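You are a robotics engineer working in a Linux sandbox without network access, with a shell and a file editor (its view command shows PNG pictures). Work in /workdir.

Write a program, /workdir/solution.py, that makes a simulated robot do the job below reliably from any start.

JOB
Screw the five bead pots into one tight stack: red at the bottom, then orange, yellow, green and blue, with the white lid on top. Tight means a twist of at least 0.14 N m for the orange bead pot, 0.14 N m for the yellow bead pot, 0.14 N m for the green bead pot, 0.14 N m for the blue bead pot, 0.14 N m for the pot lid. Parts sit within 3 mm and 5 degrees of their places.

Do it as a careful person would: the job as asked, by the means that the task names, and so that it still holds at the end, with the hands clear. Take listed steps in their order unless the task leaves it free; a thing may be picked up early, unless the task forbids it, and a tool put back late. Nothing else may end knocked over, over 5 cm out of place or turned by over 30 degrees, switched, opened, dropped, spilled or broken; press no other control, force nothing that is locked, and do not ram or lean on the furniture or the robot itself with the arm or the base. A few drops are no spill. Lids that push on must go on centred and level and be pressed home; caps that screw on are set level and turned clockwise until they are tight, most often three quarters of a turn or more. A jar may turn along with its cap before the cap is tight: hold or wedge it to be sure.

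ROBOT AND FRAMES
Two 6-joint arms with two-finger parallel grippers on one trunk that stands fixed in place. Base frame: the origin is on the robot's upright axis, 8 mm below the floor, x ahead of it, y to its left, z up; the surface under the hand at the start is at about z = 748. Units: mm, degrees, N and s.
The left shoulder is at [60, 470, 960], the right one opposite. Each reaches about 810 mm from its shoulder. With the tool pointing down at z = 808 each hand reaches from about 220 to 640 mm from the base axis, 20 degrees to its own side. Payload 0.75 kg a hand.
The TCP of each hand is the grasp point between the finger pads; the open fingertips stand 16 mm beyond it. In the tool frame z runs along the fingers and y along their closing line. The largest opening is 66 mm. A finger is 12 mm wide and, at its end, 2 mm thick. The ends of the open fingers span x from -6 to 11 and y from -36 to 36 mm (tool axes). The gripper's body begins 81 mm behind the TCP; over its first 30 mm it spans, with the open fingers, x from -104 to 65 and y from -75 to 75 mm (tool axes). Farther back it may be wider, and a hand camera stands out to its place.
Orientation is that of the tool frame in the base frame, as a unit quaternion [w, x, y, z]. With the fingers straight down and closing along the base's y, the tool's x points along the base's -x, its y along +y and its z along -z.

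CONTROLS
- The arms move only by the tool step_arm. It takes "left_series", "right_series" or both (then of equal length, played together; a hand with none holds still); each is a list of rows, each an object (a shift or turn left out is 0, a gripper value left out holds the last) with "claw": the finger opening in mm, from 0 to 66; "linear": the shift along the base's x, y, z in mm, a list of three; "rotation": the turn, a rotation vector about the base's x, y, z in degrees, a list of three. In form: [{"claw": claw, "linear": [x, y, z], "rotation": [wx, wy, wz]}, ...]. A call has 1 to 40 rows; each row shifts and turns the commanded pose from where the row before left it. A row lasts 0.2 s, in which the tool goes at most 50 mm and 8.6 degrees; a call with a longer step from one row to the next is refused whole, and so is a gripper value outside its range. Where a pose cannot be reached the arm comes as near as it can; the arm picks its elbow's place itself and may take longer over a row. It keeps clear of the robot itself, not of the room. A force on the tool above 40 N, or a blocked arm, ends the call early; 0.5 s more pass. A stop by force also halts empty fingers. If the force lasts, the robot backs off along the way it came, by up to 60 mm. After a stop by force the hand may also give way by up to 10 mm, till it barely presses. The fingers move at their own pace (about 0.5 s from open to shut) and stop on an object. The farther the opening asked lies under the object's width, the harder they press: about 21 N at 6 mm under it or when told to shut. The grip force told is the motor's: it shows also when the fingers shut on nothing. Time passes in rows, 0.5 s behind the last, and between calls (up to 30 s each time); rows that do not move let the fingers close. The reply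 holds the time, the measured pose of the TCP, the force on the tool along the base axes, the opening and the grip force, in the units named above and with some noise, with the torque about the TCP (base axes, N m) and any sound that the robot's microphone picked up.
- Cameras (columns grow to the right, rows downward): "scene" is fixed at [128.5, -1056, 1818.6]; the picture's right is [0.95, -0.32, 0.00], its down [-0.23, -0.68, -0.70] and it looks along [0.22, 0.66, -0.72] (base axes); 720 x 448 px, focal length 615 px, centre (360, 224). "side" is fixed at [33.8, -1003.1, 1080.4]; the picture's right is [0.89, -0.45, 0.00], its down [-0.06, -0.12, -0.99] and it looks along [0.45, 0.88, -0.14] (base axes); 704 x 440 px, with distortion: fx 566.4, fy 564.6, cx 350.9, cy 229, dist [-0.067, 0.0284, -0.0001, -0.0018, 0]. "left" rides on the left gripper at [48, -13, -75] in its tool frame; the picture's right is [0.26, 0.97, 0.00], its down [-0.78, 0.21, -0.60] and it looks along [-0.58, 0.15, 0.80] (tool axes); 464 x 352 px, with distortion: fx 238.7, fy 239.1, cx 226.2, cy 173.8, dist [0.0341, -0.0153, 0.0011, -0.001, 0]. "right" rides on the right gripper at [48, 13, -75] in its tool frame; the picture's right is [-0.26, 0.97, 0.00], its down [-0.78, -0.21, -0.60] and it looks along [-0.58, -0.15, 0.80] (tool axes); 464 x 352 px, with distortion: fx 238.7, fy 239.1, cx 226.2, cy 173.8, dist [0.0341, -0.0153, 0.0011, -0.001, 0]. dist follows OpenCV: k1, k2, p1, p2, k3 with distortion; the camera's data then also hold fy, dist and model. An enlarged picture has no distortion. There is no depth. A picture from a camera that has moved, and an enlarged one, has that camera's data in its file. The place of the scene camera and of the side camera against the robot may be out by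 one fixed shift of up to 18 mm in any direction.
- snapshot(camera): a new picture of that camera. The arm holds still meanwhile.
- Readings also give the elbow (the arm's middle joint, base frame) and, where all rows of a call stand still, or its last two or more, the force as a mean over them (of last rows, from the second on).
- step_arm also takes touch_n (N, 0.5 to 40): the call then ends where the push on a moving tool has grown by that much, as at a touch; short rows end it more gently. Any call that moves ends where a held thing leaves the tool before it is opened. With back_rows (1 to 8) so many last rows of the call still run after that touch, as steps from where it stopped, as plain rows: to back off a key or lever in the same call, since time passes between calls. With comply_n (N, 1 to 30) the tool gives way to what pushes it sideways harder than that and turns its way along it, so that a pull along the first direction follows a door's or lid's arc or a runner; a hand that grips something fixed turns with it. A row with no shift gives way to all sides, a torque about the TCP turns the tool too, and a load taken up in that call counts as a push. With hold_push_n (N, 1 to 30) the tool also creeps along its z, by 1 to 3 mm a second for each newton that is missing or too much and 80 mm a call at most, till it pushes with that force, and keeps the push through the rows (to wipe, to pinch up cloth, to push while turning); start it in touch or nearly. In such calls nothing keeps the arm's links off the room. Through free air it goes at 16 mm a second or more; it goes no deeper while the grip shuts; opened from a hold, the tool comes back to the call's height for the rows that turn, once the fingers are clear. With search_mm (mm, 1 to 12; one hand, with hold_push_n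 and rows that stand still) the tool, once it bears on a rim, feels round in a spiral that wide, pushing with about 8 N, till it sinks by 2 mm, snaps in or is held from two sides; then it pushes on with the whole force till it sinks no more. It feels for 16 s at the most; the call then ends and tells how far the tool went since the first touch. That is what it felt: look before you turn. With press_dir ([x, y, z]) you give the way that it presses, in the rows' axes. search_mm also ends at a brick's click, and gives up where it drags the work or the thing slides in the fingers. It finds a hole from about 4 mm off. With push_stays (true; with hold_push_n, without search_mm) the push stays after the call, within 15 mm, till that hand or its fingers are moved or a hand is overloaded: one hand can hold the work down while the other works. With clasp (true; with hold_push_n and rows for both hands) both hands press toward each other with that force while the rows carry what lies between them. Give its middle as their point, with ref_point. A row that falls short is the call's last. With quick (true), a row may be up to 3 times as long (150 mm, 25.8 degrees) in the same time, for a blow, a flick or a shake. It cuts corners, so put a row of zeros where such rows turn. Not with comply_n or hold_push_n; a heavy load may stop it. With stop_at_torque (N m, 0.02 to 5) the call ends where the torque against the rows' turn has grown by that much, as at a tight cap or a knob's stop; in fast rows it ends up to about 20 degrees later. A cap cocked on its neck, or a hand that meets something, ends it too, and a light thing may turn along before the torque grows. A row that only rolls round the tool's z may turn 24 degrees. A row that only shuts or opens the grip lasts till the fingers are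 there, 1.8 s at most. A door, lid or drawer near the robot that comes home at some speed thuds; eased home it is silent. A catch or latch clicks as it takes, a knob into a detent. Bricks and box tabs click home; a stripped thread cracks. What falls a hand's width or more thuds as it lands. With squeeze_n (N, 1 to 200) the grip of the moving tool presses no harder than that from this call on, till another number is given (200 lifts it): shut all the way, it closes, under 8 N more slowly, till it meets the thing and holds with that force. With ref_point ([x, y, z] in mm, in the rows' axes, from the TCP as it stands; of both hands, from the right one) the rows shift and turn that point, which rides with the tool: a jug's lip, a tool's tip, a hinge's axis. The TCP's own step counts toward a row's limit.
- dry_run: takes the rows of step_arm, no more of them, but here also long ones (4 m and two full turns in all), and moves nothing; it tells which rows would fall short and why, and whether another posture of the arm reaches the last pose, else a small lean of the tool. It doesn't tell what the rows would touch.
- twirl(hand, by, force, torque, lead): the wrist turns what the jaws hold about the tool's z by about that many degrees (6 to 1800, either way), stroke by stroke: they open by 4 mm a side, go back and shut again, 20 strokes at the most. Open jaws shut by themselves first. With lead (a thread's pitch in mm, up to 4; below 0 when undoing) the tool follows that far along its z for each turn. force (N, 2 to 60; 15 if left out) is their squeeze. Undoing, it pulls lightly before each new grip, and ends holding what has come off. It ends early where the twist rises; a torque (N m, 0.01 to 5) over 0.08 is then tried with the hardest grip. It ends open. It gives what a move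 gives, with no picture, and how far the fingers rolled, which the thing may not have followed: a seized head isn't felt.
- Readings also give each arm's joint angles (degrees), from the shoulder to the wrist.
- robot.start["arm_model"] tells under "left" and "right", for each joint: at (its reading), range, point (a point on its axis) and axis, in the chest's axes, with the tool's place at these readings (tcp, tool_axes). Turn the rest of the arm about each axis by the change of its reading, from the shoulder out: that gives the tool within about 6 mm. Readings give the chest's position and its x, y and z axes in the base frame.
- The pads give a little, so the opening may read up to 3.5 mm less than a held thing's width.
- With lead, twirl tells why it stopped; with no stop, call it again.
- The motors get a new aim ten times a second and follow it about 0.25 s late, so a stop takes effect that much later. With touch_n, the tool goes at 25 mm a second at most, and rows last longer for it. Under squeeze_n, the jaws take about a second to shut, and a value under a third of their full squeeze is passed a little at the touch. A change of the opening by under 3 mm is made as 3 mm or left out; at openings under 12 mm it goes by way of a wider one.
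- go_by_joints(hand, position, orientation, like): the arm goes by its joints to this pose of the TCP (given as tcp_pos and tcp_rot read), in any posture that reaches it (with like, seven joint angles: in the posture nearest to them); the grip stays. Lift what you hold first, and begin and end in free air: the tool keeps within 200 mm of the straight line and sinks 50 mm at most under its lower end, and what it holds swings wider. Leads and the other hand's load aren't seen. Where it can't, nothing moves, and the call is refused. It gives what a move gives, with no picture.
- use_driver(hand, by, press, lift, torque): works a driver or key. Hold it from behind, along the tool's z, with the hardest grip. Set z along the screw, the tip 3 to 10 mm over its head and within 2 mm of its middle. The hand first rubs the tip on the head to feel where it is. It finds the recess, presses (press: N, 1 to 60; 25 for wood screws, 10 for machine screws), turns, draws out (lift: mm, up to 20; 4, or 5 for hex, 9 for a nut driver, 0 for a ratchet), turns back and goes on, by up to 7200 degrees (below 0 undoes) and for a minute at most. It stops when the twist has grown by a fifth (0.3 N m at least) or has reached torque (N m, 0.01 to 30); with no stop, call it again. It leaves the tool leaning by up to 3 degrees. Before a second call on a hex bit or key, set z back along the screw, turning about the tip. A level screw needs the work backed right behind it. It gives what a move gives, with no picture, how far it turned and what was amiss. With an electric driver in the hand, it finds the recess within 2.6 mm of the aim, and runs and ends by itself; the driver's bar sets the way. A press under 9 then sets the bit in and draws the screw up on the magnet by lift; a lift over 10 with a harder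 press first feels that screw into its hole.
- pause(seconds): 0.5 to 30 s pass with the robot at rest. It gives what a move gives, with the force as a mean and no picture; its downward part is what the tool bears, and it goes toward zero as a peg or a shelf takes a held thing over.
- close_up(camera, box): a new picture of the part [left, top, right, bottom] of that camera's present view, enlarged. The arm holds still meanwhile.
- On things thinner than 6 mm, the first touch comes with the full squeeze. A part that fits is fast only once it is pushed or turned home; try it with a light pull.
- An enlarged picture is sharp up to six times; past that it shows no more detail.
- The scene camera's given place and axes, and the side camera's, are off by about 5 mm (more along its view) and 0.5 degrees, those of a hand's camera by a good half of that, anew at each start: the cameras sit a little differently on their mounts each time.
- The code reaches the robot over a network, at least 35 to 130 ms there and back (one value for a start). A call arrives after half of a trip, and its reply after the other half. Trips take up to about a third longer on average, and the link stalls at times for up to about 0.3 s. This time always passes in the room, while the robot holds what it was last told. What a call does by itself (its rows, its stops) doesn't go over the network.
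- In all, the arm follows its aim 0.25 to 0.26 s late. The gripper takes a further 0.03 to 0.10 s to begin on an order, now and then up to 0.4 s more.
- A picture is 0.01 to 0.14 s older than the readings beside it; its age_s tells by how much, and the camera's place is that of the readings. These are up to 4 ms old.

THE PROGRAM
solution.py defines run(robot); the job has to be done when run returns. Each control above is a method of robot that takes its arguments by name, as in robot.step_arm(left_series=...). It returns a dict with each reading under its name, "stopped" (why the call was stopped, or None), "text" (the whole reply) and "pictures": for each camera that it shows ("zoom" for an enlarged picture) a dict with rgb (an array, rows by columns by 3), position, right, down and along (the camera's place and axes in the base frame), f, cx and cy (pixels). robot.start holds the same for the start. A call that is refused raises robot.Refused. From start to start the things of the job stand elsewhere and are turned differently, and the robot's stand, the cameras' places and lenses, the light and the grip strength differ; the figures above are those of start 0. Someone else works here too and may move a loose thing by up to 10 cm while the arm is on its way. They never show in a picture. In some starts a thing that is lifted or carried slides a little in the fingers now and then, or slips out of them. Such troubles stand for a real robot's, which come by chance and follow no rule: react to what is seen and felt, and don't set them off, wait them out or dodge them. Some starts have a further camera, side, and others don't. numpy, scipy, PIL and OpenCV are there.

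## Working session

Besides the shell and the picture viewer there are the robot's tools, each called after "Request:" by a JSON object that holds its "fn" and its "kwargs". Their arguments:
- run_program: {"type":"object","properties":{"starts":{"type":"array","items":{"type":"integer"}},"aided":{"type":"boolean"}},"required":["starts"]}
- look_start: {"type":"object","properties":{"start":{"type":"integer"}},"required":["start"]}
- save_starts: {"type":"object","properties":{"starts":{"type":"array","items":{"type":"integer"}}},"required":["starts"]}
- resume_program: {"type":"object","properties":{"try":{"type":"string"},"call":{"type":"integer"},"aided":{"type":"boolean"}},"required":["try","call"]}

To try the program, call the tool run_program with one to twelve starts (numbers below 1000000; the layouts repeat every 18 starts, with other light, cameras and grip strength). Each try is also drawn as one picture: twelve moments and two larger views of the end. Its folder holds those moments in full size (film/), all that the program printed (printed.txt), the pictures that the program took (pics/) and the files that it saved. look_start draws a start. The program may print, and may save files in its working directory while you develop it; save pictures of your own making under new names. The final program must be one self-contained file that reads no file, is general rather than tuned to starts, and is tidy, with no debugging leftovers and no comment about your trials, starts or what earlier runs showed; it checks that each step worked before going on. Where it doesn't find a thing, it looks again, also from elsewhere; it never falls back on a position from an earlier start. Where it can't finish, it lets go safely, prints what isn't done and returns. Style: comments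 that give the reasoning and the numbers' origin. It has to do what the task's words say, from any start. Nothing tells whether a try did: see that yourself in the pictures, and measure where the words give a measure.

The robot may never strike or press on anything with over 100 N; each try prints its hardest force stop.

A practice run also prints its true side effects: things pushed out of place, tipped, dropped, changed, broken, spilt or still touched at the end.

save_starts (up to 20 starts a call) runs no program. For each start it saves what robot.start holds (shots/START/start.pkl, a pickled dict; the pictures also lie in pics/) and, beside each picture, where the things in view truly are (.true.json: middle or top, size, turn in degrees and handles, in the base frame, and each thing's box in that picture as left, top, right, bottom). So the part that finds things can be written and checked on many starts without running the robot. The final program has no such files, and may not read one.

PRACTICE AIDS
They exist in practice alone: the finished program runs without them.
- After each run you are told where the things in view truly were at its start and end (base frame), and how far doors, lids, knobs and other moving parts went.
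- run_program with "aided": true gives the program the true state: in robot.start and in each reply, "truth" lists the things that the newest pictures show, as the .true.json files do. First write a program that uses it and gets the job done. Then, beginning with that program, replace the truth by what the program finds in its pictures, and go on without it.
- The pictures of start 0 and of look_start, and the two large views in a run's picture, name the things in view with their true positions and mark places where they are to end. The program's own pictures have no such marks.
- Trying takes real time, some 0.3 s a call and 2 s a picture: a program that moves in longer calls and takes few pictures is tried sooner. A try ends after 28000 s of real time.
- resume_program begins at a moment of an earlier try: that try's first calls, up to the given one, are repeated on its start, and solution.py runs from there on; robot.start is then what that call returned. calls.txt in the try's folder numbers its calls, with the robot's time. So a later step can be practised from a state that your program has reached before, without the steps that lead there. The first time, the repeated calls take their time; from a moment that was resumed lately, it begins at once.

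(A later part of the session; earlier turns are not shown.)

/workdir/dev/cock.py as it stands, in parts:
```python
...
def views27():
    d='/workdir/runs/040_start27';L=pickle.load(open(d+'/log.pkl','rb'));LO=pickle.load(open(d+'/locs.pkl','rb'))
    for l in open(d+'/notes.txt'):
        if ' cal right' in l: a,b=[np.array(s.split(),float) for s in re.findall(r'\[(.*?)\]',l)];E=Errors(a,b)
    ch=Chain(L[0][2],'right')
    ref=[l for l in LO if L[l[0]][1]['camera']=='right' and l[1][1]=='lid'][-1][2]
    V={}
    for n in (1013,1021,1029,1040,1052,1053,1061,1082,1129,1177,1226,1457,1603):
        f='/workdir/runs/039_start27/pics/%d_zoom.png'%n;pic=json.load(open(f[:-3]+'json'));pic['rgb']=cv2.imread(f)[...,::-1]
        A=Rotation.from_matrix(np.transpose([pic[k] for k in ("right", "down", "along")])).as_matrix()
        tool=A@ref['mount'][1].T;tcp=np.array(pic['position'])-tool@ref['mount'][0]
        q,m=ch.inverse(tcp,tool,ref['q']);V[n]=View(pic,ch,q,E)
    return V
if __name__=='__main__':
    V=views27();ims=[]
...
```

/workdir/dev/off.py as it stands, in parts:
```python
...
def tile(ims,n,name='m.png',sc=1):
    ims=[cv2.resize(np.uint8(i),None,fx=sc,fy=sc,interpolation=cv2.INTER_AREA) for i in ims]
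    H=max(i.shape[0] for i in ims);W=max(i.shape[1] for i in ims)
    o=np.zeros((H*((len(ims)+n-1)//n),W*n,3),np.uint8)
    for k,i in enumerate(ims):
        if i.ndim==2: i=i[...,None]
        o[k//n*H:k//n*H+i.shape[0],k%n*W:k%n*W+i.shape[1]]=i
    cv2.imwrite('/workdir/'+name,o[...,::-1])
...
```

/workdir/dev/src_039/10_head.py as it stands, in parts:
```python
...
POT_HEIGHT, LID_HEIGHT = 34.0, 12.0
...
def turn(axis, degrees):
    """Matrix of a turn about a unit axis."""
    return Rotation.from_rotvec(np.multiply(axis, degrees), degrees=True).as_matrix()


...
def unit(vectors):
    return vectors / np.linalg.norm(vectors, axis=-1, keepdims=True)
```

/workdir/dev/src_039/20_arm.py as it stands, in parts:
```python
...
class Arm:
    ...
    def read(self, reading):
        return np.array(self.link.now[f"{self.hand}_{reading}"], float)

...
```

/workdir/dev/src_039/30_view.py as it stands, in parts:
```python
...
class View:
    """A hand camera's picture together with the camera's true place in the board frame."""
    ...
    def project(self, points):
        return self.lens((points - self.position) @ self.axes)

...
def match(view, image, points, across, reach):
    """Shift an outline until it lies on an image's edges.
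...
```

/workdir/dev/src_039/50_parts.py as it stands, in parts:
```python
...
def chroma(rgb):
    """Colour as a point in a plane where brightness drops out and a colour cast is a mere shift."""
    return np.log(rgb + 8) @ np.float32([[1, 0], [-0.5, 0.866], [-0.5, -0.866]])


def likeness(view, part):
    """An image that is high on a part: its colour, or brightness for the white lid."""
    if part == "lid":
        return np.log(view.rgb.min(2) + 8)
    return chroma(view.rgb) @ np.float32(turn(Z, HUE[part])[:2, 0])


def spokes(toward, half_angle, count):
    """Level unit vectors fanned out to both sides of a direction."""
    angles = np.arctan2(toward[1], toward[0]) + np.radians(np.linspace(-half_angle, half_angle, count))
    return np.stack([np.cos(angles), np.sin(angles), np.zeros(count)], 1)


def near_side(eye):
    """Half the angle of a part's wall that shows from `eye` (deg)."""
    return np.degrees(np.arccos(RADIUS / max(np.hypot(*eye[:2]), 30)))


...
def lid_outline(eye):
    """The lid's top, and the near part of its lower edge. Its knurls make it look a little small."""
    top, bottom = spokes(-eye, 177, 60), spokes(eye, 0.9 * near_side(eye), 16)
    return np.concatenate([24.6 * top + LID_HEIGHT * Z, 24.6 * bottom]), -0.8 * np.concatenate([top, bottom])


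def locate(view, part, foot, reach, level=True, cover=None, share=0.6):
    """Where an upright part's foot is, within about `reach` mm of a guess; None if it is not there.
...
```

View /workdir/runs/044_start27/film.png

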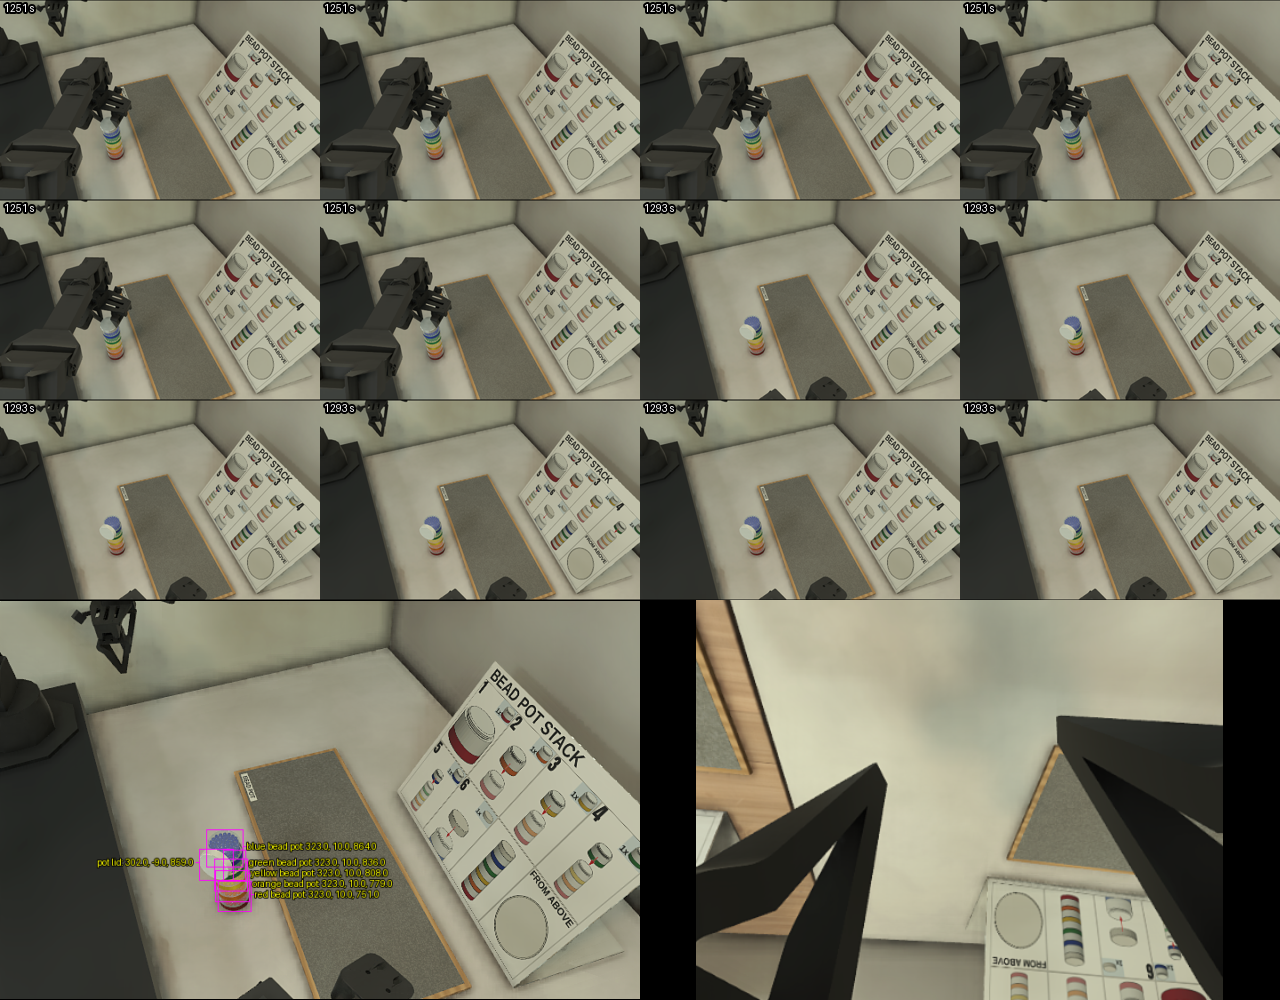

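```bash
cd /workdir && cat > dev/lidset.py <<'EOF'
# collect held-lid views over the stack with truth
exec(open('/workdir/dev/cock.py').read().split("if __name__")[0])
D=[]
for d in sum([sorted(glob.glob('/workdir/runs/'+a+'*')) for a in sys.argv[1:]],[]):
    try: L=pickle.load(open(d+'/log.pkl','rb'));LO=pickle.load(open(d+'/locs.pkl','rb'))
    except Exception: continue
    T={};H=[]
    for c,kw,r in L:
        for t in r.get('truth') or []:
            if 'pot' in t['name'] and 'board' not in t['name'] and 'leaf' not in t['name']: T[t['name'].replace('pot ','').split()[0]]=t
        H.append(dict(T))
    for l in open(d+'/notes.txt'):
        w=l.split()
        if w[1:3]!=['SEAT','lid']: continue
        k=int(w[0][1:]);S=[x for x in LO if x[0]==k]
        v=View.__new__(View);v.__dict__.update(S[0][2])
        D.append(dict(run=d[14:],k=k,v=v.__dict__,lid=S[0][1][2],pot=S[-1][1][2],true=np.subtract(H[k]['lid']['centre'],H[k]['blue']['centre'])+11*Z,tilt=H[k]['lid']['tilt']))
V=views27()
for n,true,t in ((1013,None,None),(1021,[-3,-2,31],8),(1052,[-3,-4,31],11),(1053,[-3,-4,31],11)):
    v=V[n];lid=locate(v,'lid',v.tcp+v.tool@[1,0,25],7,level=False);pot=locate(v,'blue',np.r_[lid[:2],104.8],6,cover=lid)
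    D.append(dict(run='039_start27',k=n,v={k:x for k,x in v.__dict__.items() if k!='chain'},lid=lid,pot=pot,true=np.array(true if true else [np.nan]*3,float),tilt=t))
pickle.dump(D,open('/workdir/dev/lidset.pkl','wb'))
for e in D:
    tool=e['v']['tool'];print('%-12s %4d'%(e['run'],e['k']),e['tilt'],'true',e['true'],'err(tool)',(e['lid']-e['pot']-e['true'])@tool,'held',(e['lid']-e['v']['tcp'])@tool)
EOF
python3 dev/lidset.py 031 032 034 035 038 040 | cut -c1-130
```

```text
031_start0   1000 6 true [ 1.  1. 45.] err(tool) [ 1.11  0.19 -3.73] held [-0.46  0.14 18.89]
031_start0   1017 2 true [ 0.  0. 33.] err(tool) [ 0.98 -0.05 -1.95] held [-0.85  0.23 20.22]
031_start0   1038 0 true [ 0.  0. 30.] err(tool) [-0.51  0.2  -1.1 ] held [-0.9  -0.5  21.75]
031_start0   1065 0 true [ 0.  0. 29.] err(tool) [-0.27  0.01 -0.86] held [ 0.59 -0.46 18.42]
031_start0   1173 0 true [ 0.  0. 28.] err(tool) [-7.38 -1.88 -2.5 ] held [-0.25 -0.56 19.18]
031_start0   1197 1 true [ 0.  0. 29.] err(tool) [ 0.16  0.18 -0.98] held [-0.07 -0.2  19.64]
031_start0   1218 0 true [ 0.  0. 28.] err(tool) [-0.46  0.13 -1.23] held [ 0.66 -0.45 18.88]
031_start0   1235 0 true [ 0.  0. 28.] err(tool) [-0.21  0.27 -1.43] held [ 1.24 -0.18 18.52]
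031_start1    990 1 true [ 0.  1. 47.] err(tool) [ 0.55  0.67 -0.9 ] held [ 0.53  0.18 19.84]
031_start1   1003 1 true [ 0.  1. 33.] err(tool) [-0.32  1.04 -0.42] held [ 0.36  0.14 19.75]
031_start1   1022 0 true [ 0.  0. 30.] err(tool) [-0.26  0.2  -0.38] held [ 1.71 -0.16 19.81]
031_start1   1041 0 true [ 0.  0. 29.] err(tool) [-0.33  0.12  0.08] held [ 0.44 -0.46 20.12]
031_start12   855 4 true [ 1. -1. 49.] err(tool) [ 0.59  0.62 -1.83] held [-1.25 -0.3  17.33]
031_start12   864 1 true [ 0.  0. 32.] err(tool) [ 0.42 -0.17 -1.94] held [-2.27 -0.45 19.04]
031_start12   891 0 true [ 0.  0. 31.] err(tool) [-0.21  0.09 -0.27] held [ 0.53 -0.88 20.08]
031_start12   910 0 true [ 0.  0. 29.] err(tool) [-0.24  0.03 -0.47] held [ 0.67 -0.85 19.64]
031_start3    855 0 true [ 3.  2. 48.] err(tool) [-0.81  0.05  0.54] held [-2.56  0.4  20.46]
031_start3    862 0 true [ 0.  0. 32.] err(tool) [ 0.1   0.25 -1.21] held [-1.69  1.02 19.62]
031_start3    893 0 true [ 0.  0. 30.] err(tool) [-0.54 -0.06  0.13] held [ 0.12  0.21 21.21]
031_start3    912 0 true [ 0.  0. 28.] err(tool) [-0.78 -0.22 -0.01] held [-1.89  0.11 20.29]
031_start5    889 1 true [ 1.  0. 55.] err(tool) [-0.33  0.85  1.46] held [-0.78  0.81 19.1 ]
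031_start5    896 0 true [ 0.  0. 32.] err(tool) [-0.71  0.1   1.72] held [-0.92  0.45 20.04]
031_start5    915 0 true [ 0.  0. 30.] err(tool) [-1.29 -0.58  3.05] held [-0.73  0.08 21.37]
031_start5    934 0 true [ 0.  0. 28.] err(tool) [-1.31 -0.59  2.52] held [ 0.46 -0.29 21.89]
031_start7    883 0 true [ 1. -1. 52.] err(tool) [-0.21 -0.33  1.16] held [-0.41 -0.19 20.54]
031_start7    890 0 true [ 0.  0. 33.] err(tool) [-0.62 -0.08  1.25] held [-0.31  0.19 21.01]
031_start7    915 0 true [ 0.  0. 30.] err(tool) [-0.13  0.23  0.12] held [ 0.28  0.66 19.19]
031_start7    936 1 true [ 0. -1. 29.] err(tool) [ 0.18 -0.67  1.01] held [ 0.45  0.21 20.1 ]
032_start0    814 1 true [ 1.  2. 47.] err(tool) [ 0.2   0.34 -1.56] held [-0.5  -0.06 19.64]
032_start0    823 1 true [ 0.  0. 33.] err(tool) [ 0.23  0.12 -1.17] held [-0.47  0.26 18.73]
032_start0    842 0 true [ 0.  0. 30.] err(tool) [-0.27  0.15 -1.21] held [ 0.97  0.02 18.99]
032_start14   940 1 true [ 2. -1. 49.] err(tool) [-0.11  0.23 -1.71] held [-0.8  -0.94 17.54]
032_start14   961 1 true [ 0.  0. 33.] err(tool) [-0.37 -0.33 -0.89] held [-1.38 -0.74 17.73]
032_start14   984 0 true [ 0.  0. 30.] err(tool) [-0.24  0.07 -1.27] held [-0.83 -0.92 20.59]
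032_start17  1120 0 true [ 1.  2. 51.] err(tool) [-0.35 -0.04  1.45] held [-2.91 -0.27 21.01]
032_start17  1131 3 true [-4.  0. 33.] err(tool) [-0.03  0.87  2.81] held [-2.46 -0.26 21.5 ]
032_start17  1143 1 true [-5.  2. 33.] err(tool) [ 0.15 -0.49  0.96] held [-2.72  0.22 18.55]
032_start17  1163 1 true [ 0.  1. 33.] err(tool) [-1.1   0.71  1.31] held [-2.64  0.28 18.65]
032_start17  1180 0 true [ 0.  0. 31.] err(tool) [-0.85 -0.26  2.42] held [ 0.56 -0.25 19.52]
032_start17  1399 0 true [ 0.  0. 28.] err(tool) [ 0.4  -0.3  -2.33] held [-2.39 -0.69 22.78]
032_start17  1416 0 true [ 0.  0. 28.] err(tool) [ 0.87 -0.68 -2.63] held [ 1.6  -0.14 18.92]
032_start4    875 3 true [ 0. -1. 48.] err(tool) [0.06 0.09 0.52] held [-1.22  0.02 17.93]
032_start4    886 1 true [ 0.  1. 33.] err(tool) [-0.74  0.25  1.04] held [-1.89 -0.59 19.4 ]
032_start4    905 1 true [ 0. -1. 30.] err(tool) [ 1.04 -0.52 -1.01] held [ 2.08 -0.13 17.43]
032_start4   1039 0 true [ 0.  0. 30.] err(tool) [ 0.27 -0.27  1.54] held [-2.41 -0.13 25.03]
032_start4   1058 0 true [ 0.  0. 29.] err(tool) [0.12 0.35 2.32] held [ 0.62  0.33 21.92]
032_start5    867 1 true [ 3.  0. 54.] err(tool) [-1.88 -0.27  2.48] held [-0.89 -0.04 21.33]
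032_start5    880 0 true [ 0.  0. 32.] err(tool) [-1.23 -0.53  2.59] held [-1.46 -0.45 22.2 ]
032_start5    899 0 true [ 0.  0. 30.] err(tool) [-1.08 -0.47  3.01] held [ 1.1  -0.07 21.24]
034_start0   1028 1 true [ 0.  0. 49.] err(tool) [-0.42  0.55 -0.16] held [ 0.32 -0.19 20.09]
034_start0   1039 0 true [ 0.  0. 33.] err(tool) [-0.45 -0.   -0.06] held [ 0.26  0.19 20.09]
034_start0   1059 1 true [ 0. -1. 30.] err(tool) [ 0.21 -0.48 -0.75] held [ 1.69  0.03 22.91]
034_start0   1110 0 true [ 0.  0. 30.] err(tool) [ 0.57  0.12 -0.74] held [ 1.02  0.54 22.28]
034_start0   1128 0 true [ 0.  0. 29.] err(tool) [-0.6  -0.06  0.43] held [ 0.47 -0.12 22.47]
034_start0   1175 0 true [ 0.  0. 29.] err(tool) [ 0.51  0.04 -0.68] held [-0.61  0.14 22.3 ]
034_start0   1193 0 true [ 0.  0. 29.] err(tool) [-0.56 -0.1   0.63] held [-0.58 -0.07 21.71]
034_start0   1218 0 true [ 0.  0. 29.] err(tool) [ 0.53 -0.06 -0.55] held [ 0.38  0.33 19.56]
034_start0   1240 0 true [ 0.  0. 29.] err(tool) [-0.32  0.02  0.28] held [ 1.18 -0.27 21.92]
034_start0   1289 0 true [ 0.  0. 29.] err(tool) [ 0.64  0.13 -0.84] held [ 1.34  0.08 21.24]
034_start0   1307 0 true [ 1.  0. 29.] err(tool) [-1.04 -0.43  0.26] held [ 1.07  0.19 21.85]
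034_start0   1352 0 true [ 0.  0. 29.] err(tool) [ 0.57  0.12 -0.76] held [ 1.55  0.18 22.06]
034_start0   1372 0 true [ 0.  0. 29.] err(tool) [-0.44 -0.01  0.53] held [ 0.83 -0.26 21.76]
034_start0   1405 0 true [ 0.  0. 29.] err(tool) [ 0.56  0.01 -0.54] held [ 1.47  0.25 19.39]
034_start0   1423 0 true [ 0.  0. 29.] err(tool) [-0.38  0.07  0.36] held [ 0.74  0.2  22.42]
034_start0   1474 0 true [ 0.  0. 29.] err(tool) [ 0.49  0.15 -0.7 ] held [ 1.28  0.47 24.17]
034_start0   1494 0 true [ 0.  0. 28.] err(tool) [-0.5   0.1  -0.47] held [ 0.66 -0.08 21.63]
034_start0   1551 0 true [ 0.  0. 29.] err(tool) [ 0.66  0.04 -0.57] held [ 0.45  0.36 22.65]
034_start0   1571 0 true [ 0.  0. 28.] err(tool) [-0.17 -0.05 -0.69] held [ 0.95 -0.05 21.99]
034_start14  1081 7 true [ 2.  1. 43.] err(tool) [ 0.82  0.64 -4.59] held [ 0.66  0.36 18.11]
034_start14  1096 1 true [ 0.  1. 33.] err(tool) [ 0.01  0.73 -1.97] held [-0.44 -0.18 20.4 ]
034_start14  1122 0 true [ 0.  0. 30.] err(tool) [-0.11  0.3  -1.92] held [ 1.92 -0.38 22.15]
034_start17   870 0 true [ 2. -1. 51.] err(tool) [-0.11 -0.73  1.17] held [-1.1  -0.2  21.79]
034_start17   877 0 true [ 0.  0. 33.] err(tool) [-0.7  -0.09  1.73] held [-1.01 -0.05 22.  ]
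034_start17   905 0 true [ 0.  1. 30.] err(tool) [-1.19  0.75  1.31] held [ 0.7  -0.37 22.53]
034_start4    802 0 true [ 2.  1. 49.] err(tool) [-0.85  0.19  1.38] held [ 2.46 -0.19 20.73]
034_start4    811 1 true [ 5.  1. 34.] err(tool) [-8.27 -2.61  0.81] held [ 4.19  0.04 24.71]
034_start4    823 0 true [ 1.  0. 33.] err(tool) [-0.98 -0.28  0.81] held [ 4.29 -0.2  25.1 ]
034_start4    843 0 true [ 1.  0. 32.] err(tool) [-1.41 -0.71  2.31] held [ 1.14 -0.55 23.32]
034_start4    998 0 true [ 0.  0. 29.] err(tool) [ 0.55 -0.34  0.74] held [-0.68 -0.32 23.12]
034_start4   1018 0 true [ 0.  0. 29.] err(tool) [ 0.51 -0.18  1.4 ] held [ 1.03  0.26 22.47]
034_start4   1071 0 true [ 0.  0. 29.] err(tool) [-0.34  0.51  3.19] held [-1.18  0.39 22.56]
034_start4   1089 0 true [ 0.  0. 29.] err(tool) [0.04 0.39 2.57] held [ 0.46  0.68 24.91]
034_start8    782 0 true [ 0.  1. 52.] err(tool) [-0.31  0.81  1.8 ] held [ 1.02  0.26 19.54]
034_start8    793 0 true [ 0.  0. 33.] err(tool) [-0.94 -0.35  2.83] held [ 0.84 -0.2  20.49]
034_start8    813 0 true [ 0.  0. 30.] err(tool) [-1.06 -0.35  1.96] held [ 0.08 -0.37 21.72]
035_start0    891 6 true [ 0.  0. 59.] err(tool) [ 0.7   0.97 -3.45] held [-0.81  0.64 20.67]
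035_start0    900 0 true [ 0.  0. 32.] err(tool) [ 0.2   0.28 -2.09] held [-1.55  0.21 22.42]
035_start0    920 0 true [ 0.  0. 30.] err(tool) [-0.39  0.3  -0.74] held [ 1.27 -0.32 24.46]
035_start14   855 2 true [ 2.  1. 56.] err(tool) [ 0.27  0.53 -2.93] held [-0.02 -0.04 18.55]
035_start14   876 1 true [ 0.  1. 33.] err(tool) [-0.56  0.67 -1.39] held [-0.48 -0.07 19.54]
035_start14   896 0 true [ 0.  0. 30.] err(tool) [ 0.03  0.44 -1.46] held [ 1.03 -0.12 22.92]
035_start4    852 1 true [ 2.  0. 58.] err(tool) [-0.75 -0.49  1.29] held [-0.13 -0.26 19.3 ]
035_start4    859 0 true [ 0.  0. 33.] err(tool) [ 0.67 -0.    0.08] held [ 0.79 -0.39 18.73]
035_start4    877 0 true [ 0.  0. 30.] err(tool) [-1.03 -0.15  1.1 ] held [-0.16 -0.7  23.21]
035_start6    963 1 true [ 1.  2. 61.] err(tool) [-0.29  0.15  1.76] held [-0.4   0.06 19.13]
035_start6    972 0 true [ 0.  0. 33.] err(tool) [-0.76 -0.27  2.2 ] held [-0.66 -0.2  19.76]
035_start6    992 0 true [ 0.  0. 30.] err(tool) [-0.49  0.22  1.42] held [ 0.42  0.11 22.64]
035_start9    941 3 true [ 0. -1. 58.] err(tool) [ 1.74  0.18 -1.27] held [ 1.12  0.05 20.89]
035_start9    948 1 true [ 0.  1. 33.] err(tool) [-0.67  0.43 -1.23] held [ 0.57 -0.07 21.04]
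035_start9    970 0 true [ 0.  0. 30.] err(tool) [-0.22  0.23 -1.59] held [ 1.72 -0.18 22.29]
038_start18   854 1 true [ 3.  0. 60.] err(tool) [-0.57  0.95 -0.78] held [-0.17 -0.41 19.85]
038_start18   869 1 true [ 0.  0. 33.] err(tool) [-0.    0.11 -0.6 ] held [-0.88 -0.05 19.71]
038_start18   887 0 true [ 0.  0. 30.] err(tool) [-0.1   0.27 -0.96] held [ 1.54 -0.27 21.19]
038_start19   950 1 true [ 2.  1. 60.] err(tool) [-1.85  0.8  -0.61] held [ 0.87 -0.6  19.46]
038_start19   963 0 true [ 0.  0. 33.] err(tool) [-0.51 -0.21 -0.06] held [-0.2  -0.46 19.3 ]
038_start19   983 0 true [ 0.  0. 30.] err(tool) [-0.2  -0.01 -0.92] held [ 0.31 -0.59 22.31]
038_start20   883 1 true [ 2.  3. 62.] err(tool) [-2.36 -0.56  3.15] held [-0.65 -0.27 20.82]
038_start20   890 1 true [ 0.  0. 33.] err(tool) [-1.55 -0.35  4.2 ] held [-1.33 -0.42 21.1 ]
038_start20   912 0 true [ 0. -1. 33.] err(tool) [-0.98 -1.07  4.13] held [-1.36 -0.3  21.14]
038_start20   926 1 true [ 3. -2. 33.] err(tool) [-1.57 -0.43  3.57] held [-1.3  -0.46 21.04]
038_start20   942 0 true [ 0. -1. 33.] err(tool) [-0.76 -1.11  3.99] held [-1.11 -0.36 20.76]
038_start20   974 0 true [ 0.  0. 30.] err(tool) [-1.47 -0.53  3.51] held [ 0.17 -0.12 23.09]
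038_start21   786 0 true [ 2.  1. 59.] err(tool) [ 0.66  0.17 -1.22] held [-0.14 -0.08 19.61]
038_start21   795 0 true [ 0.  0. 33.] err(tool) [ 0.73  0.28 -1.45] held [-0.27 -0.03 19.68]
038_start21   819 0 true [ 0.  0. 30.] err(tool) [ 0.69  0.23 -1.98] held [ 1.8  -0.3  23.16]
038_start22   881 1 true [ 0.  0. 59.] err(tool) [-0.25 -0.68  1.87] held [-0.43 -0.23 20.73]
038_start22   890 0 true [ 0.  0. 33.] err(tool) [-0.79 -0.41  1.66] held [-0.83 -0.07 20.95]
038_start22   922 0 true [ 0.  0. 31.] err(tool) [-0.8  -0.21  2.17] held [-0.55 -0.02 21.85]
038_start23   908 1 true [ 1.  0. 63.] err(tool) [-0.26  0.54  1.9 ] held [-0.51  0.11 19.45]
038_start23   923 0 true [ 0.  0. 32.] err(tool) [-1.   -0.52  2.23] held [-0.92 -0.05 20.31]
038_start23   953 0 true [ 0.  0. 30.] err(tool) [-1.06 -0.31  2.7 ] held [-0.02  0.12 21.99]
040_start27   827 1 true [ 3. -1. 59.] err(tool) [ 0.26 -0.28 -1.81] held [-0.01 -0.25 19.13]
040_start27   844 1 true [ 0.  0. 33.] err(tool) [ 0.66  0.2  -1.99] held [ 0.14  0.16 19.02]
040_start27   866 0 true [ 0.  0. 30.] err(tool) [ 0.17  0.54 -2.25] held [ 2.08 -0.14 22.08]
040_start33   946 1 true [ 0.  2. 58.] err(tool) [ 1.06  1.39 -1.57] held [ 2.19 -0.28 19.51]
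040_start33   959 0 true [ 0.  0. 33.] err(tool) [-0.3  -0.06 -0.19] held [ 0.68 -0.56 20.94]
040_start33   977 0 true [ 0.  0. 30.] err(tool) [-0.42 -0.   -0.61] held [ 1.32 -0.7  22.65]
039_start27  1013 None true [nan nan nan] err(tool) [nan nan nan] held [-0.11 -0.47 23.27]
039_start27  1021 8 true [-3. -2. 31.] err(tool) [ 3.71  0.8  -2.93] held [ 2.83 -0.04 21.05]
039_start27  1052 11 true [-3. -4. 31.] err(tool) [ 4.5   0.3  -3.31] held [-1.25 -0.47 23.  ]
039_start27  1053 11 true [-3. -4. 31.] err(tool) [ 4.08  0.45 -2.86] held [-1.69 -0.32 23.45]
```

```bash
cd /workdir && cat > dev/lidtilt.py <<'EOF'
exec(open('/workdir/dev/off.py').read())
def note(*a,**k): pass
D=pickle.load(open('/workdir/dev/lidset.pkl','rb'))
seen={}
for e in D:
    seen[e['run']]=seen.get(e['run'],0)+1
    if seen[e['run']]>3 and e['tilt']<2: continue
    v=View.__new__(View);v.__dict__.update(e['v'])
    image=np.dstack([likeness(v,'lid'),2*chroma(v.rgb)])
    foot=e['lid'];eye=v.position-foot;beside=unit(np.cross(eye,Z));span=np.array([beside,np.cross(beside,unit(eye)),1.5*unit(eye)])
    S=[];t0=time.time()
    for t in range(-15,16,3):
        R=turn(v.tool[:,1],t)
        p,a=lid_outline(eye@R)
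        sh,c=match(v,image,foot+p@R.T,a@R.T,5*span)
        S.append((np.arcsinh(c/0.03).mean(),t,sh))
    b=max(S,key=lambda s:s[0])
    print('%-12s %4d'%(e['run'],e['k']),e['tilt'],'fit',b[1],'gain %.2f'%(b[0]-S[5][0]),'err',np.round((e['lid']-e['pot']-e['true'])@v.tool,1),np.round((e['lid']+b[2]-e['pot']-e['true'])@v.tool,1)) if abs(b[1])>0 or (e['tilt'] or 0)>1 else None
print(time.time()-t0)
EOF
python3 dev/lidtilt.py; for r in 035_start0 035_start6 035_start9 038_start18 038_start20 038_start21 038_start22 038_start23 040_start27; do echo $r $(grep -A1 "pick blue right" runs/$r/notes.txt | grep loc | tail -1); done
```

```text
031_start0   1000 6 fit -12 gain 0.15 err [ 1.1  0.2 -3.7] [ 0.1  0.2 -2.1]
031_start0   1017 2 fit -12 gain 0.10 err [ 1.  -0.1 -2. ] [ 0.5 -0.5 -0.5]
031_start0   1038 0 fit -9 gain 0.02 err [-0.5  0.2 -1.1] [ 0.   0.1 -0.9]
031_start1    990 1 fit -12 gain 0.24 err [ 0.6  0.7 -0.9] [0.2 0.3 0.6]
031_start1   1003 1 fit -12 gain 0.19 err [-0.3  1.  -0.4] [-0.8  0.6  1.2]
031_start1   1022 0 fit -12 gain 0.02 err [-0.3  0.2 -0.4] [-0.4 -0.   0.8]
031_start12   855 4 fit -15 gain nan err [ 0.6  0.6 -1.8] [ 6.5 -5.5  5. ]
031_start3    855 0 fit 3 gain 0.08 err [-0.8  0.   0.5] [ 0.7  0.7 -1.4]
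031_start3    862 0 fit -15 gain 0.12 err [ 0.1  0.2 -1.2] [-0.8 -0.3  1.1]
031_start5    889 1 fit -15 gain 0.20 err [-0.3  0.9  1.5] [-1.2  0.3  3.6]
031_start5    896 0 fit -15 gain 0.18 err [-0.7  0.1  1.7] [-1.3 -0.5  3.5]
031_start5    915 0 fit 3 gain 0.03 err [-1.3 -0.6  3. ] [-0.3 -0.1  1.4]
031_start7    883 0 fit -12 gain 0.16 err [-0.2 -0.3  1.2] [-0.1 -0.2  2. ]
031_start7    890 0 fit -15 gain 0.10 err [-0.6 -0.1  1.2] [-1.   0.   2.5]
031_start7    915 0 fit -12 gain 0.03 err [-0.1  0.2  0.1] [-0.6 -0.1  1.7]
032_start0    814 1 fit -12 gain 0.21 err [ 0.2  0.3 -1.6] [ 0.2  0.2 -0.5]
032_start0    823 1 fit -12 gain 0.08 err [ 0.2  0.1 -1.2] [-0.1 -0.3  0.3]
032_start0    842 0 fit 3 gain 0.04 err [-0.3  0.2 -1.2] [ 0.7  0.2 -2.5]
032_start14   940 1 fit -15 gain 0.02 err [-0.1  0.2 -1.7] [-0.6  0.4 -0. ]
032_start14   961 1 fit -15 gain 0.08 err [-0.4 -0.3 -0.9] [-0.7 -0.1  0.5]
032_start14   984 0 fit -12 gain 0.05 err [-0.2  0.1 -1.3] [-0.3  0.1 -0.2]
032_start17  1120 0 fit -15 gain 0.05 err [-0.3 -0.   1.4] [-0.5  0.   2.5]
032_start17  1131 3 fit 6 gain 0.26 err [-0.   0.9  2.8] [0.9 1.3 1. ]
032_start17  1143 1 fit -15 gain 0.22 err [ 0.2 -0.5  1. ] [-0.8 -0.9  3.3]
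032_start4    875 3 fit -12 gain 0.23 err [0.1 0.1 0.5] [-0.6 -0.   2.4]
032_start4    886 1 fit -12 gain 0.12 err [-0.7  0.2  1. ] [-0.7  0.4  2. ]
032_start4    905 1 fit -15 gain nan err [ 1.  -0.5 -1. ] [ 9.1  3.4 -5.7]
032_start5    867 1 fit -15 gain 0.05 err [-1.9 -0.3  2.5] [-2.4 -0.1  4. ]
032_start5    880 0 fit -15 gain 0.18 err [-1.2 -0.5  2.6] [-1.4 -0.3  3.8]
032_start5    899 0 fit -15 gain 0.05 err [-1.1 -0.5  3. ] [-1.5 -0.2  4.2]
034_start0   1028 1 fit -12 gain 0.10 err [-0.4  0.5 -0.2] [-0.3  0.7  0.7]
034_start0   1039 0 fit -9 gain 0.06 err [-0.4 -0.  -0.1] [-0.1 -0.   0.6]
034_start0   1059 1 fit 3 gain 0.07 err [ 0.2 -0.5 -0.7] [ 1.1 -0.4 -2. ]
034_start14  1081 7 fit -12 gain 0.16 err [ 0.8  0.6 -4.6] [-0.3  0.4 -2.7]
034_start14  1096 1 fit -15 gain 0.04 err [ 0.   0.7 -2. ] [-0.6  0.9 -0.4]
034_start14  1122 0 fit -12 gain 0.05 err [-0.1  0.3 -1.9] [-0.2  0.3 -0.9]
034_start17   870 0 fit -12 gain 0.14 err [-0.1 -0.7  1.2] [ 0.1 -0.8  1.9]
034_start17   877 0 fit -12 gain 0.10 err [-0.7 -0.1  1.7] [-0.6 -0.1  2.6]
034_start4    802 0 fit -9 gain 0.12 err [-0.9  0.2  1.4] [-0.6  0.1  2. ]
034_start4    811 1 fit -9 gain 0.13 err [-8.3 -2.6  0.8] [-8.4 -3.2  1.7]
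034_start4    823 0 fit -15 gain nan err [-1.  -0.3  0.8] [ 8.3  5.1 -6.3]
034_start8    782 0 fit -15 gain 0.12 err [-0.3  0.8  1.8] [-0.9  0.5  3.5]
034_start8    793 0 fit -12 gain 0.11 err [-0.9 -0.4  2.8] [-0.9 -0.1  3.5]
034_start8    813 0 fit -12 gain 0.03 err [-1.1 -0.4  2. ] [-1.1 -0.3  2.8]
035_start0    891 6 fit -12 gain 0.21 err [ 0.7  1.  -3.5] [-0.3  0.8 -1.9]
035_start0    900 0 fit -12 gain 0.11 err [ 0.2  0.3 -2.1] [-0.1 -0.1 -0.7]
035_start0    920 0 fit -9 gain 0.12 err [-0.4  0.3 -0.7] [-0.   0.3 -0.6]
035_start14   855 2 fit -15 gain 0.14 err [ 0.3  0.5 -2.9] [-0.5  0.3 -1. ]
035_start14   876 1 fit -15 gain 0.06 err [-0.6  0.7 -1.4] [-1.   0.7  0.1]
035_start14   896 0 fit 3 gain 0.04 err [ 0.   0.4 -1.5] [ 1.   0.5 -2.7]
035_start4    852 1 fit -12 gain 0.17 err [-0.8 -0.5  1.3] [-1.  -0.7  2.5]
035_start4    859 0 fit -12 gain 0.34 err [ 0.7 -0.   0.1] [-0.6 -0.2  2.3]
035_start4    877 0 fit 3 gain 0.05 err [-1.  -0.1  1.1] [-0.1  0.2 -0.3]
035_start6    963 1 fit -15 gain nan err [-0.3  0.2  1.8] [ 7.3 -5.1  6.2]
035_start6    972 0 fit -12 gain 0.13 err [-0.8 -0.3  2.2] [-0.7 -0.3  3.1]
035_start6    992 0 fit -12 gain 0.08 err [-0.5  0.2  1.4] [-0.9 -0.3  3. ]
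035_start9    941 3 fit -9 gain 0.30 err [ 1.7  0.2 -1.3] [ 1.4  0.3 -0.3]
035_start9    948 1 fit -12 gain 0.01 err [-0.7  0.4 -1.2] [-0.8  0.6 -0.4]
038_start18   854 1 fit -12 gain 0.17 err [-0.6  1.  -0.8] [-0.9  0.6  0.7]
038_start18   869 1 fit -15 gain nan err [-0.   0.1 -0.6] [ 8.8 -4.7  0.5]
038_start18   887 0 fit -15 gain nan err [-0.1  0.3 -1. ] [ 6.4 -4.8  5.9]
038_start19   950 1 fit -12 gain 0.10 err [-1.9  0.8 -0.6] [-1.7  0.9 -0. ]
038_start19   963 0 fit -15 gain nan err [-0.5 -0.2 -0.1] [ 6.7 -5.4  4.8]
038_start19   983 0 fit 3 gain 0.01 err [-0.2 -0.  -0.9] [ 0.8  0.1 -2.3]
038_start20   883 1 fit -15 gain 0.20 err [-2.4 -0.6  3.2] [-2.6 -0.5  4.5]
038_start20   890 1 fit -15 gain 0.13 err [-1.6 -0.3  4.2] [-1.7 -0.2  5.4]
038_start20   912 0 fit -12 gain 0.16 err [-1.  -1.1  4.1] [-0.6 -1.   5. ]
038_start21   786 0 fit -15 gain 0.43 err [ 0.7  0.2 -1.2] [-0.9 -0.2  1.4]
038_start21   795 0 fit -12 gain 0.36 err [ 0.7  0.3 -1.5] [-0.3  0.1  0.4]
038_start21   819 0 fit -9 gain 0.24 err [ 0.7  0.2 -2. ] [-0.1 -0.1 -0.4]
038_start22   881 1 fit -15 gain 0.23 err [-0.2 -0.7  1.9] [-0.7 -0.6  3.4]
038_start22   890 0 fit -15 gain 0.17 err [-0.8 -0.4  1.7] [-1.1 -0.3  2.9]
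038_start22   922 0 fit -15 gain 0.08 err [-0.8 -0.2  2.2] [-1.2 -0.4  3.7]
038_start23   908 1 fit -12 gain 0.09 err [-0.3  0.5  1.9] [-0.3  0.4  3. ]
038_start23   923 0 fit -12 gain 0.05 err [-1.  -0.5  2.2] [-1.  -0.4  3.1]
038_start23   953 0 fit -12 gain 0.03 err [-1.1 -0.3  2.7] [-1.1 -0.3  3.5]
040_start27   827 1 fit -15 gain nan err [ 0.3 -0.3 -1.8] [ 4.2 -7.   7.8]
040_start27   844 1 fit -15 gain nan err [ 0.7  0.2 -2. ] [ 5.1 -6.5  6.8]
040_start27   866 0 fit -12 gain 0.17 err [ 0.2  0.5 -2.3] [-0.2  0.3 -0.8]
040_start33   946 1 fit -15 gain nan err [ 1.1  1.4 -1.6] [ 8.6 -4.3  2.5]
040_start33   959 0 fit -12 gain nan err [-0.3 -0.1 -0.2] [ 8.7 -5.   1. ]
040_start33   977 0 fit -9 gain nan err [-0.4 -0.  -0.6] [ 6.9 -3.9  3.1]
039_start27  1013 None fit -12 gain 0.42 err [nan nan nan] [nan nan nan]
039_start27  1021 8 fit -9 gain 0.32 err [ 3.7  0.8 -2.9] [0.5 0.5 0.6]
039_start27  1052 11 fit 12 gain 0.18 err [ 4.5  0.3 -3.3] [ 2.7  0.3 -3.8]
039_start27  1053 11 fit 12 gain 0.18 err [ 4.1  0.5 -2.9] [ 2.7  0.2 -3.6]
0.6397042274475098
035_start0 #864 loc blue [-169.8 -12.8 106.8] 0.92
035_start6 #936 loc blue [-207.7 15.6 104.4] 0.91
035_start9 #914 loc blue [-176.5 -28.2 107.1] 0.92
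038_start18 #819 loc blue [-191.1 -21.2 107.2] 0.91
038_start20 #854 loc blue [-187.2 -30.6 102.6] 0.97
038_start21 #757 loc blue [-189.6 -2.2 106.6] 0.92
038_start22 #854 loc blue [-181.6 -5.3 105.1] 0.92
038_start23 #875 loc blue [-199.5 44.7 103.2] 0.92
040_start27 #798 loc blue [-179.7 -27.7 108. ] 0.90/workdir/src/50_parts.py:11: RuntimeWarning: divide by zero encountered in log
  return np.log(rgb + 8) @ np.float32([[1, 0], [-0.5, 0.866], [-0.5, -0.866]])
/workdir/src/50_parts.py:11: RuntimeWarning: invalid value encountered in matmul
  return np.log(rgb + 8) @ np.float32([[1, 0], [-0.5, 0.866], [-0.5, -0.866]])
/workdir/src/30_view.py:66: RuntimeWarning: invalid value encountered in subtract
  contrasts = np.nan_to_num([sample(image, at + k * side) - sample(image, at - k * side)
numpy/linalg/_linalg.py:2828: RuntimeWarning: overflow encountered in multiply
  s = (x.conj() * x).real
/workdir/dev/lidtilt.py:18: RuntimeWarning: invalid value encountered in scalar subtract
  print('%-12s %4d'%(e['run'],e['k']),e['tilt'],'fit',b[1],'gain %.2f'%(b[0]-S[5][0]),'err',np.round((e['lid']-e['pot']-e['true'])@v.tool,1),np.round((e['lid']+b[2]-e['pot']-e['true'])@v.tool,1)) if abs(b[1])>0 or (e['tilt'] or 0)>1 else None
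/workdir/src/50_parts.py:17: RuntimeWarning: divide by zero encountered in log
  return np.log(view.rgb.min(2) + 8)
```

```bash
cd /workdir && cat > dev/lidtilt.py <<'EOF'
exec(open('/workdir/dev/off.py').read())
def note(*a,**k): pass
D=pickle.load(open('/workdir/dev/lidset.pkl','rb'))
RT,RB=float(sys.argv[1]),float(sys.argv[2])
def sil(eye):
    top,bottom=spokes(-eye,180-near_side(eye),40),spokes(eye,0.9*near_side(eye),20)
    return np.concatenate([RT*top+LID_HEIGHT*Z,RB*bottom]),-0.8*np.concatenate([top,bottom])
seen={};lev=[];ims=[]
for e in D:
    seen[e['run']]=seen.get(e['run'],0)+1
    if seen[e['run']]>3 and e['tilt']<2: continue
    v=View.__new__(View);v.__dict__.update(e['v']);v.rgb=np.float32(v.rgb)
    image=np.dstack([likeness(v,'lid'),2*chroma(v.rgb)])
    foot=e['lid'];eye=v.position-foot;beside=unit(np.cross(eye,Z));span=np.array([beside,np.cross(beside,unit(eye)),1.5*unit(eye)])
    S=[];t0=time.time()
    for t in range(-15,16,3):
        R=turn(v.tool[:,1],t)
        p,a=sil(eye@R)
        sh,c=match(v,image,foot+p@R.T,a@R.T,6*span)
        S.append((np.arcsinh(c/0.03).mean(),t,sh,foot+sh+p@R.T))
    b=max(S,key=lambda s:s[0])
    err=(e['lid']+b[2]-e['pot']-e['true'])@v.tool
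    if (e['tilt'] or 0)<=1 and e['tilt'] is not None: lev.append((b[1],err[0]+0.36*err[2]))
    if abs(b[1])>3 or (e['tilt'] or 0)>1:
        print('%-12s %4d'%(e['run'],e['k']),e['tilt'],'fit',b[1],'gain %.2f'%(b[0]-S[5][0]),'err',np.round((e['lid']-e['pot']-e['true'])@v.tool,1),np.round(err,1))
        im=np.uint8(v.rgb).copy()
        for u in v.project(b[3]): cv2.circle(im,(int(round(u[0])),int(round(u[1]))),1,(255,0,255),-1)
        cv2.putText(im,'%s %d t%s f%d'%(e['run'],e['k'],e['tilt'],b[1]),(4,14),0,.45,(255,0,0));ims.append(cv2.resize(im,(464,352),interpolation=cv2.INTER_AREA))
lev=np.array(lev);print(np.unique(lev[:,0],return_counts=True),np.percentile(lev[:,1],[3,10,50,90,97]))
tile(ims[-12:],4)
EOF
python3 dev/lidtilt.py 24.6 24.6 | tail -32
```

```text
035_start0    900 0 fit -9 gain 0.04 err [ 0.2  0.3 -2.1] [-0.  -0.1 -1.1]
035_start0    920 0 fit -6 gain 0.12 err [-0.4  0.3 -0.7] [-0.   0.2 -0.7]
035_start14   855 2 fit -6 gain 0.12 err [ 0.3  0.5 -2.9] [-0.1  0.1 -1.8]
035_start14   876 1 fit -6 gain 0.10 err [-0.6  0.7 -1.4] [-0.4  0.5 -0.9]
035_start4    852 1 fit -6 gain 0.07 err [-0.8 -0.5  1.3] [-0.8 -0.9  2.1]
035_start4    859 0 fit -6 gain 0.15 err [ 0.7 -0.   0.1] [-0.4 -0.4  2. ]
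035_start6    963 1 fit -9 gain 0.10 err [-0.3  0.2  1.8] [-0.7 -0.3  3.1]
035_start6    972 0 fit -6 gain 0.10 err [-0.8 -0.3  2.2] [-0.6 -0.5  2.9]
035_start6    992 0 fit -6 gain 0.09 err [-0.5  0.2  1.4] [-0.5 -0.3  2.3]
035_start9    941 3 fit -3 gain 0.02 err [ 1.7  0.2 -1.3] [ 1.5  0.2 -0.7]
035_start9    970 0 fit 9 gain 0.03 err [-0.2  0.2 -1.6] [-1.9 -0.3 -1.1]
038_start18   854 1 fit -6 gain 0.05 err [-0.6  1.  -0.8] [-0.8  0.4  0.4]
038_start18   869 1 fit -6 gain 0.07 err [-0.   0.1 -0.6] [-0.2 -0.4  0.5]
038_start18   887 0 fit -6 gain 0.12 err [-0.1  0.3 -1. ] [-0.1 -0.2 -0. ]
038_start19   983 0 fit 9 gain 0.06 err [-0.2 -0.  -0.9] [-2.3 -0.5 -0.2]
038_start21   786 0 fit -9 gain 0.10 err [ 0.7  0.2 -1.2] [-0.5 -0.3  0.9]
038_start21   795 0 fit -9 gain 0.21 err [ 0.7  0.3 -1.5] [-0.3 -0.1  0.5]
038_start21   819 0 fit -9 gain 0.13 err [ 0.7  0.2 -2. ] [-0.1 -0.1 -0.5]
038_start22   890 0 fit -6 gain 0.08 err [-0.8 -0.4  1.7] [-0.5 -0.5  2.1]
038_start22   922 0 fit -6 gain 0.04 err [-0.8 -0.2  2.2] [-0.8 -0.4  2.9]
038_start23   908 1 fit -6 gain 0.08 err [-0.3  0.5  1.9] [-0.3  0.3  2.8]
038_start23   923 0 fit -6 gain 0.10 err [-1.  -0.5  2.2] [-0.9 -0.5  2.7]
038_start23   953 0 fit -6 gain 0.07 err [-1.1 -0.3  2.7] [-0.9 -0.3  3. ]
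040_start27   827 1 fit -9 gain 0.15 err [ 0.3 -0.3 -1.8] [-0.3 -0.8 -0.1]
040_start27   844 1 fit -12 gain 0.10 err [ 0.7  0.2 -2. ] [-0.1 -0.3  0.1]
040_start27   866 0 fit -12 gain 0.10 err [ 0.2  0.5 -2.3] [-0.3  0.3 -0.7]
040_start33   946 1 fit -6 gain 0.15 err [ 1.1  1.4 -1.6] [0.1 1.1 0.2]
040_start33   959 0 fit -6 gain 0.12 err [-0.3 -0.1 -0.2] [ 0.1 -0.1  0.1]
039_start27  1021 8 fit 3 gain 0.00 err [ 3.7  0.8 -2.9] [ 1.3  0.3 -0.9]
039_start27  1052 11 fit 6 gain 0.27 err [ 4.5  0.3 -3.3] [ 1.3 -0.1 -1. ]
039_start27  1053 11 fit 9 gain 0.20 err [ 4.1  0.5 -2.9] [ 2.1  0.2 -2.5]
(array([-12.,  -9.,  -6.,  -3.,   0.,   3.,   9.]), array([ 2, 14, 37, 19,  2,  2,  2])) [-2.06 -0.67 -0.03  0.54  0.82]
```

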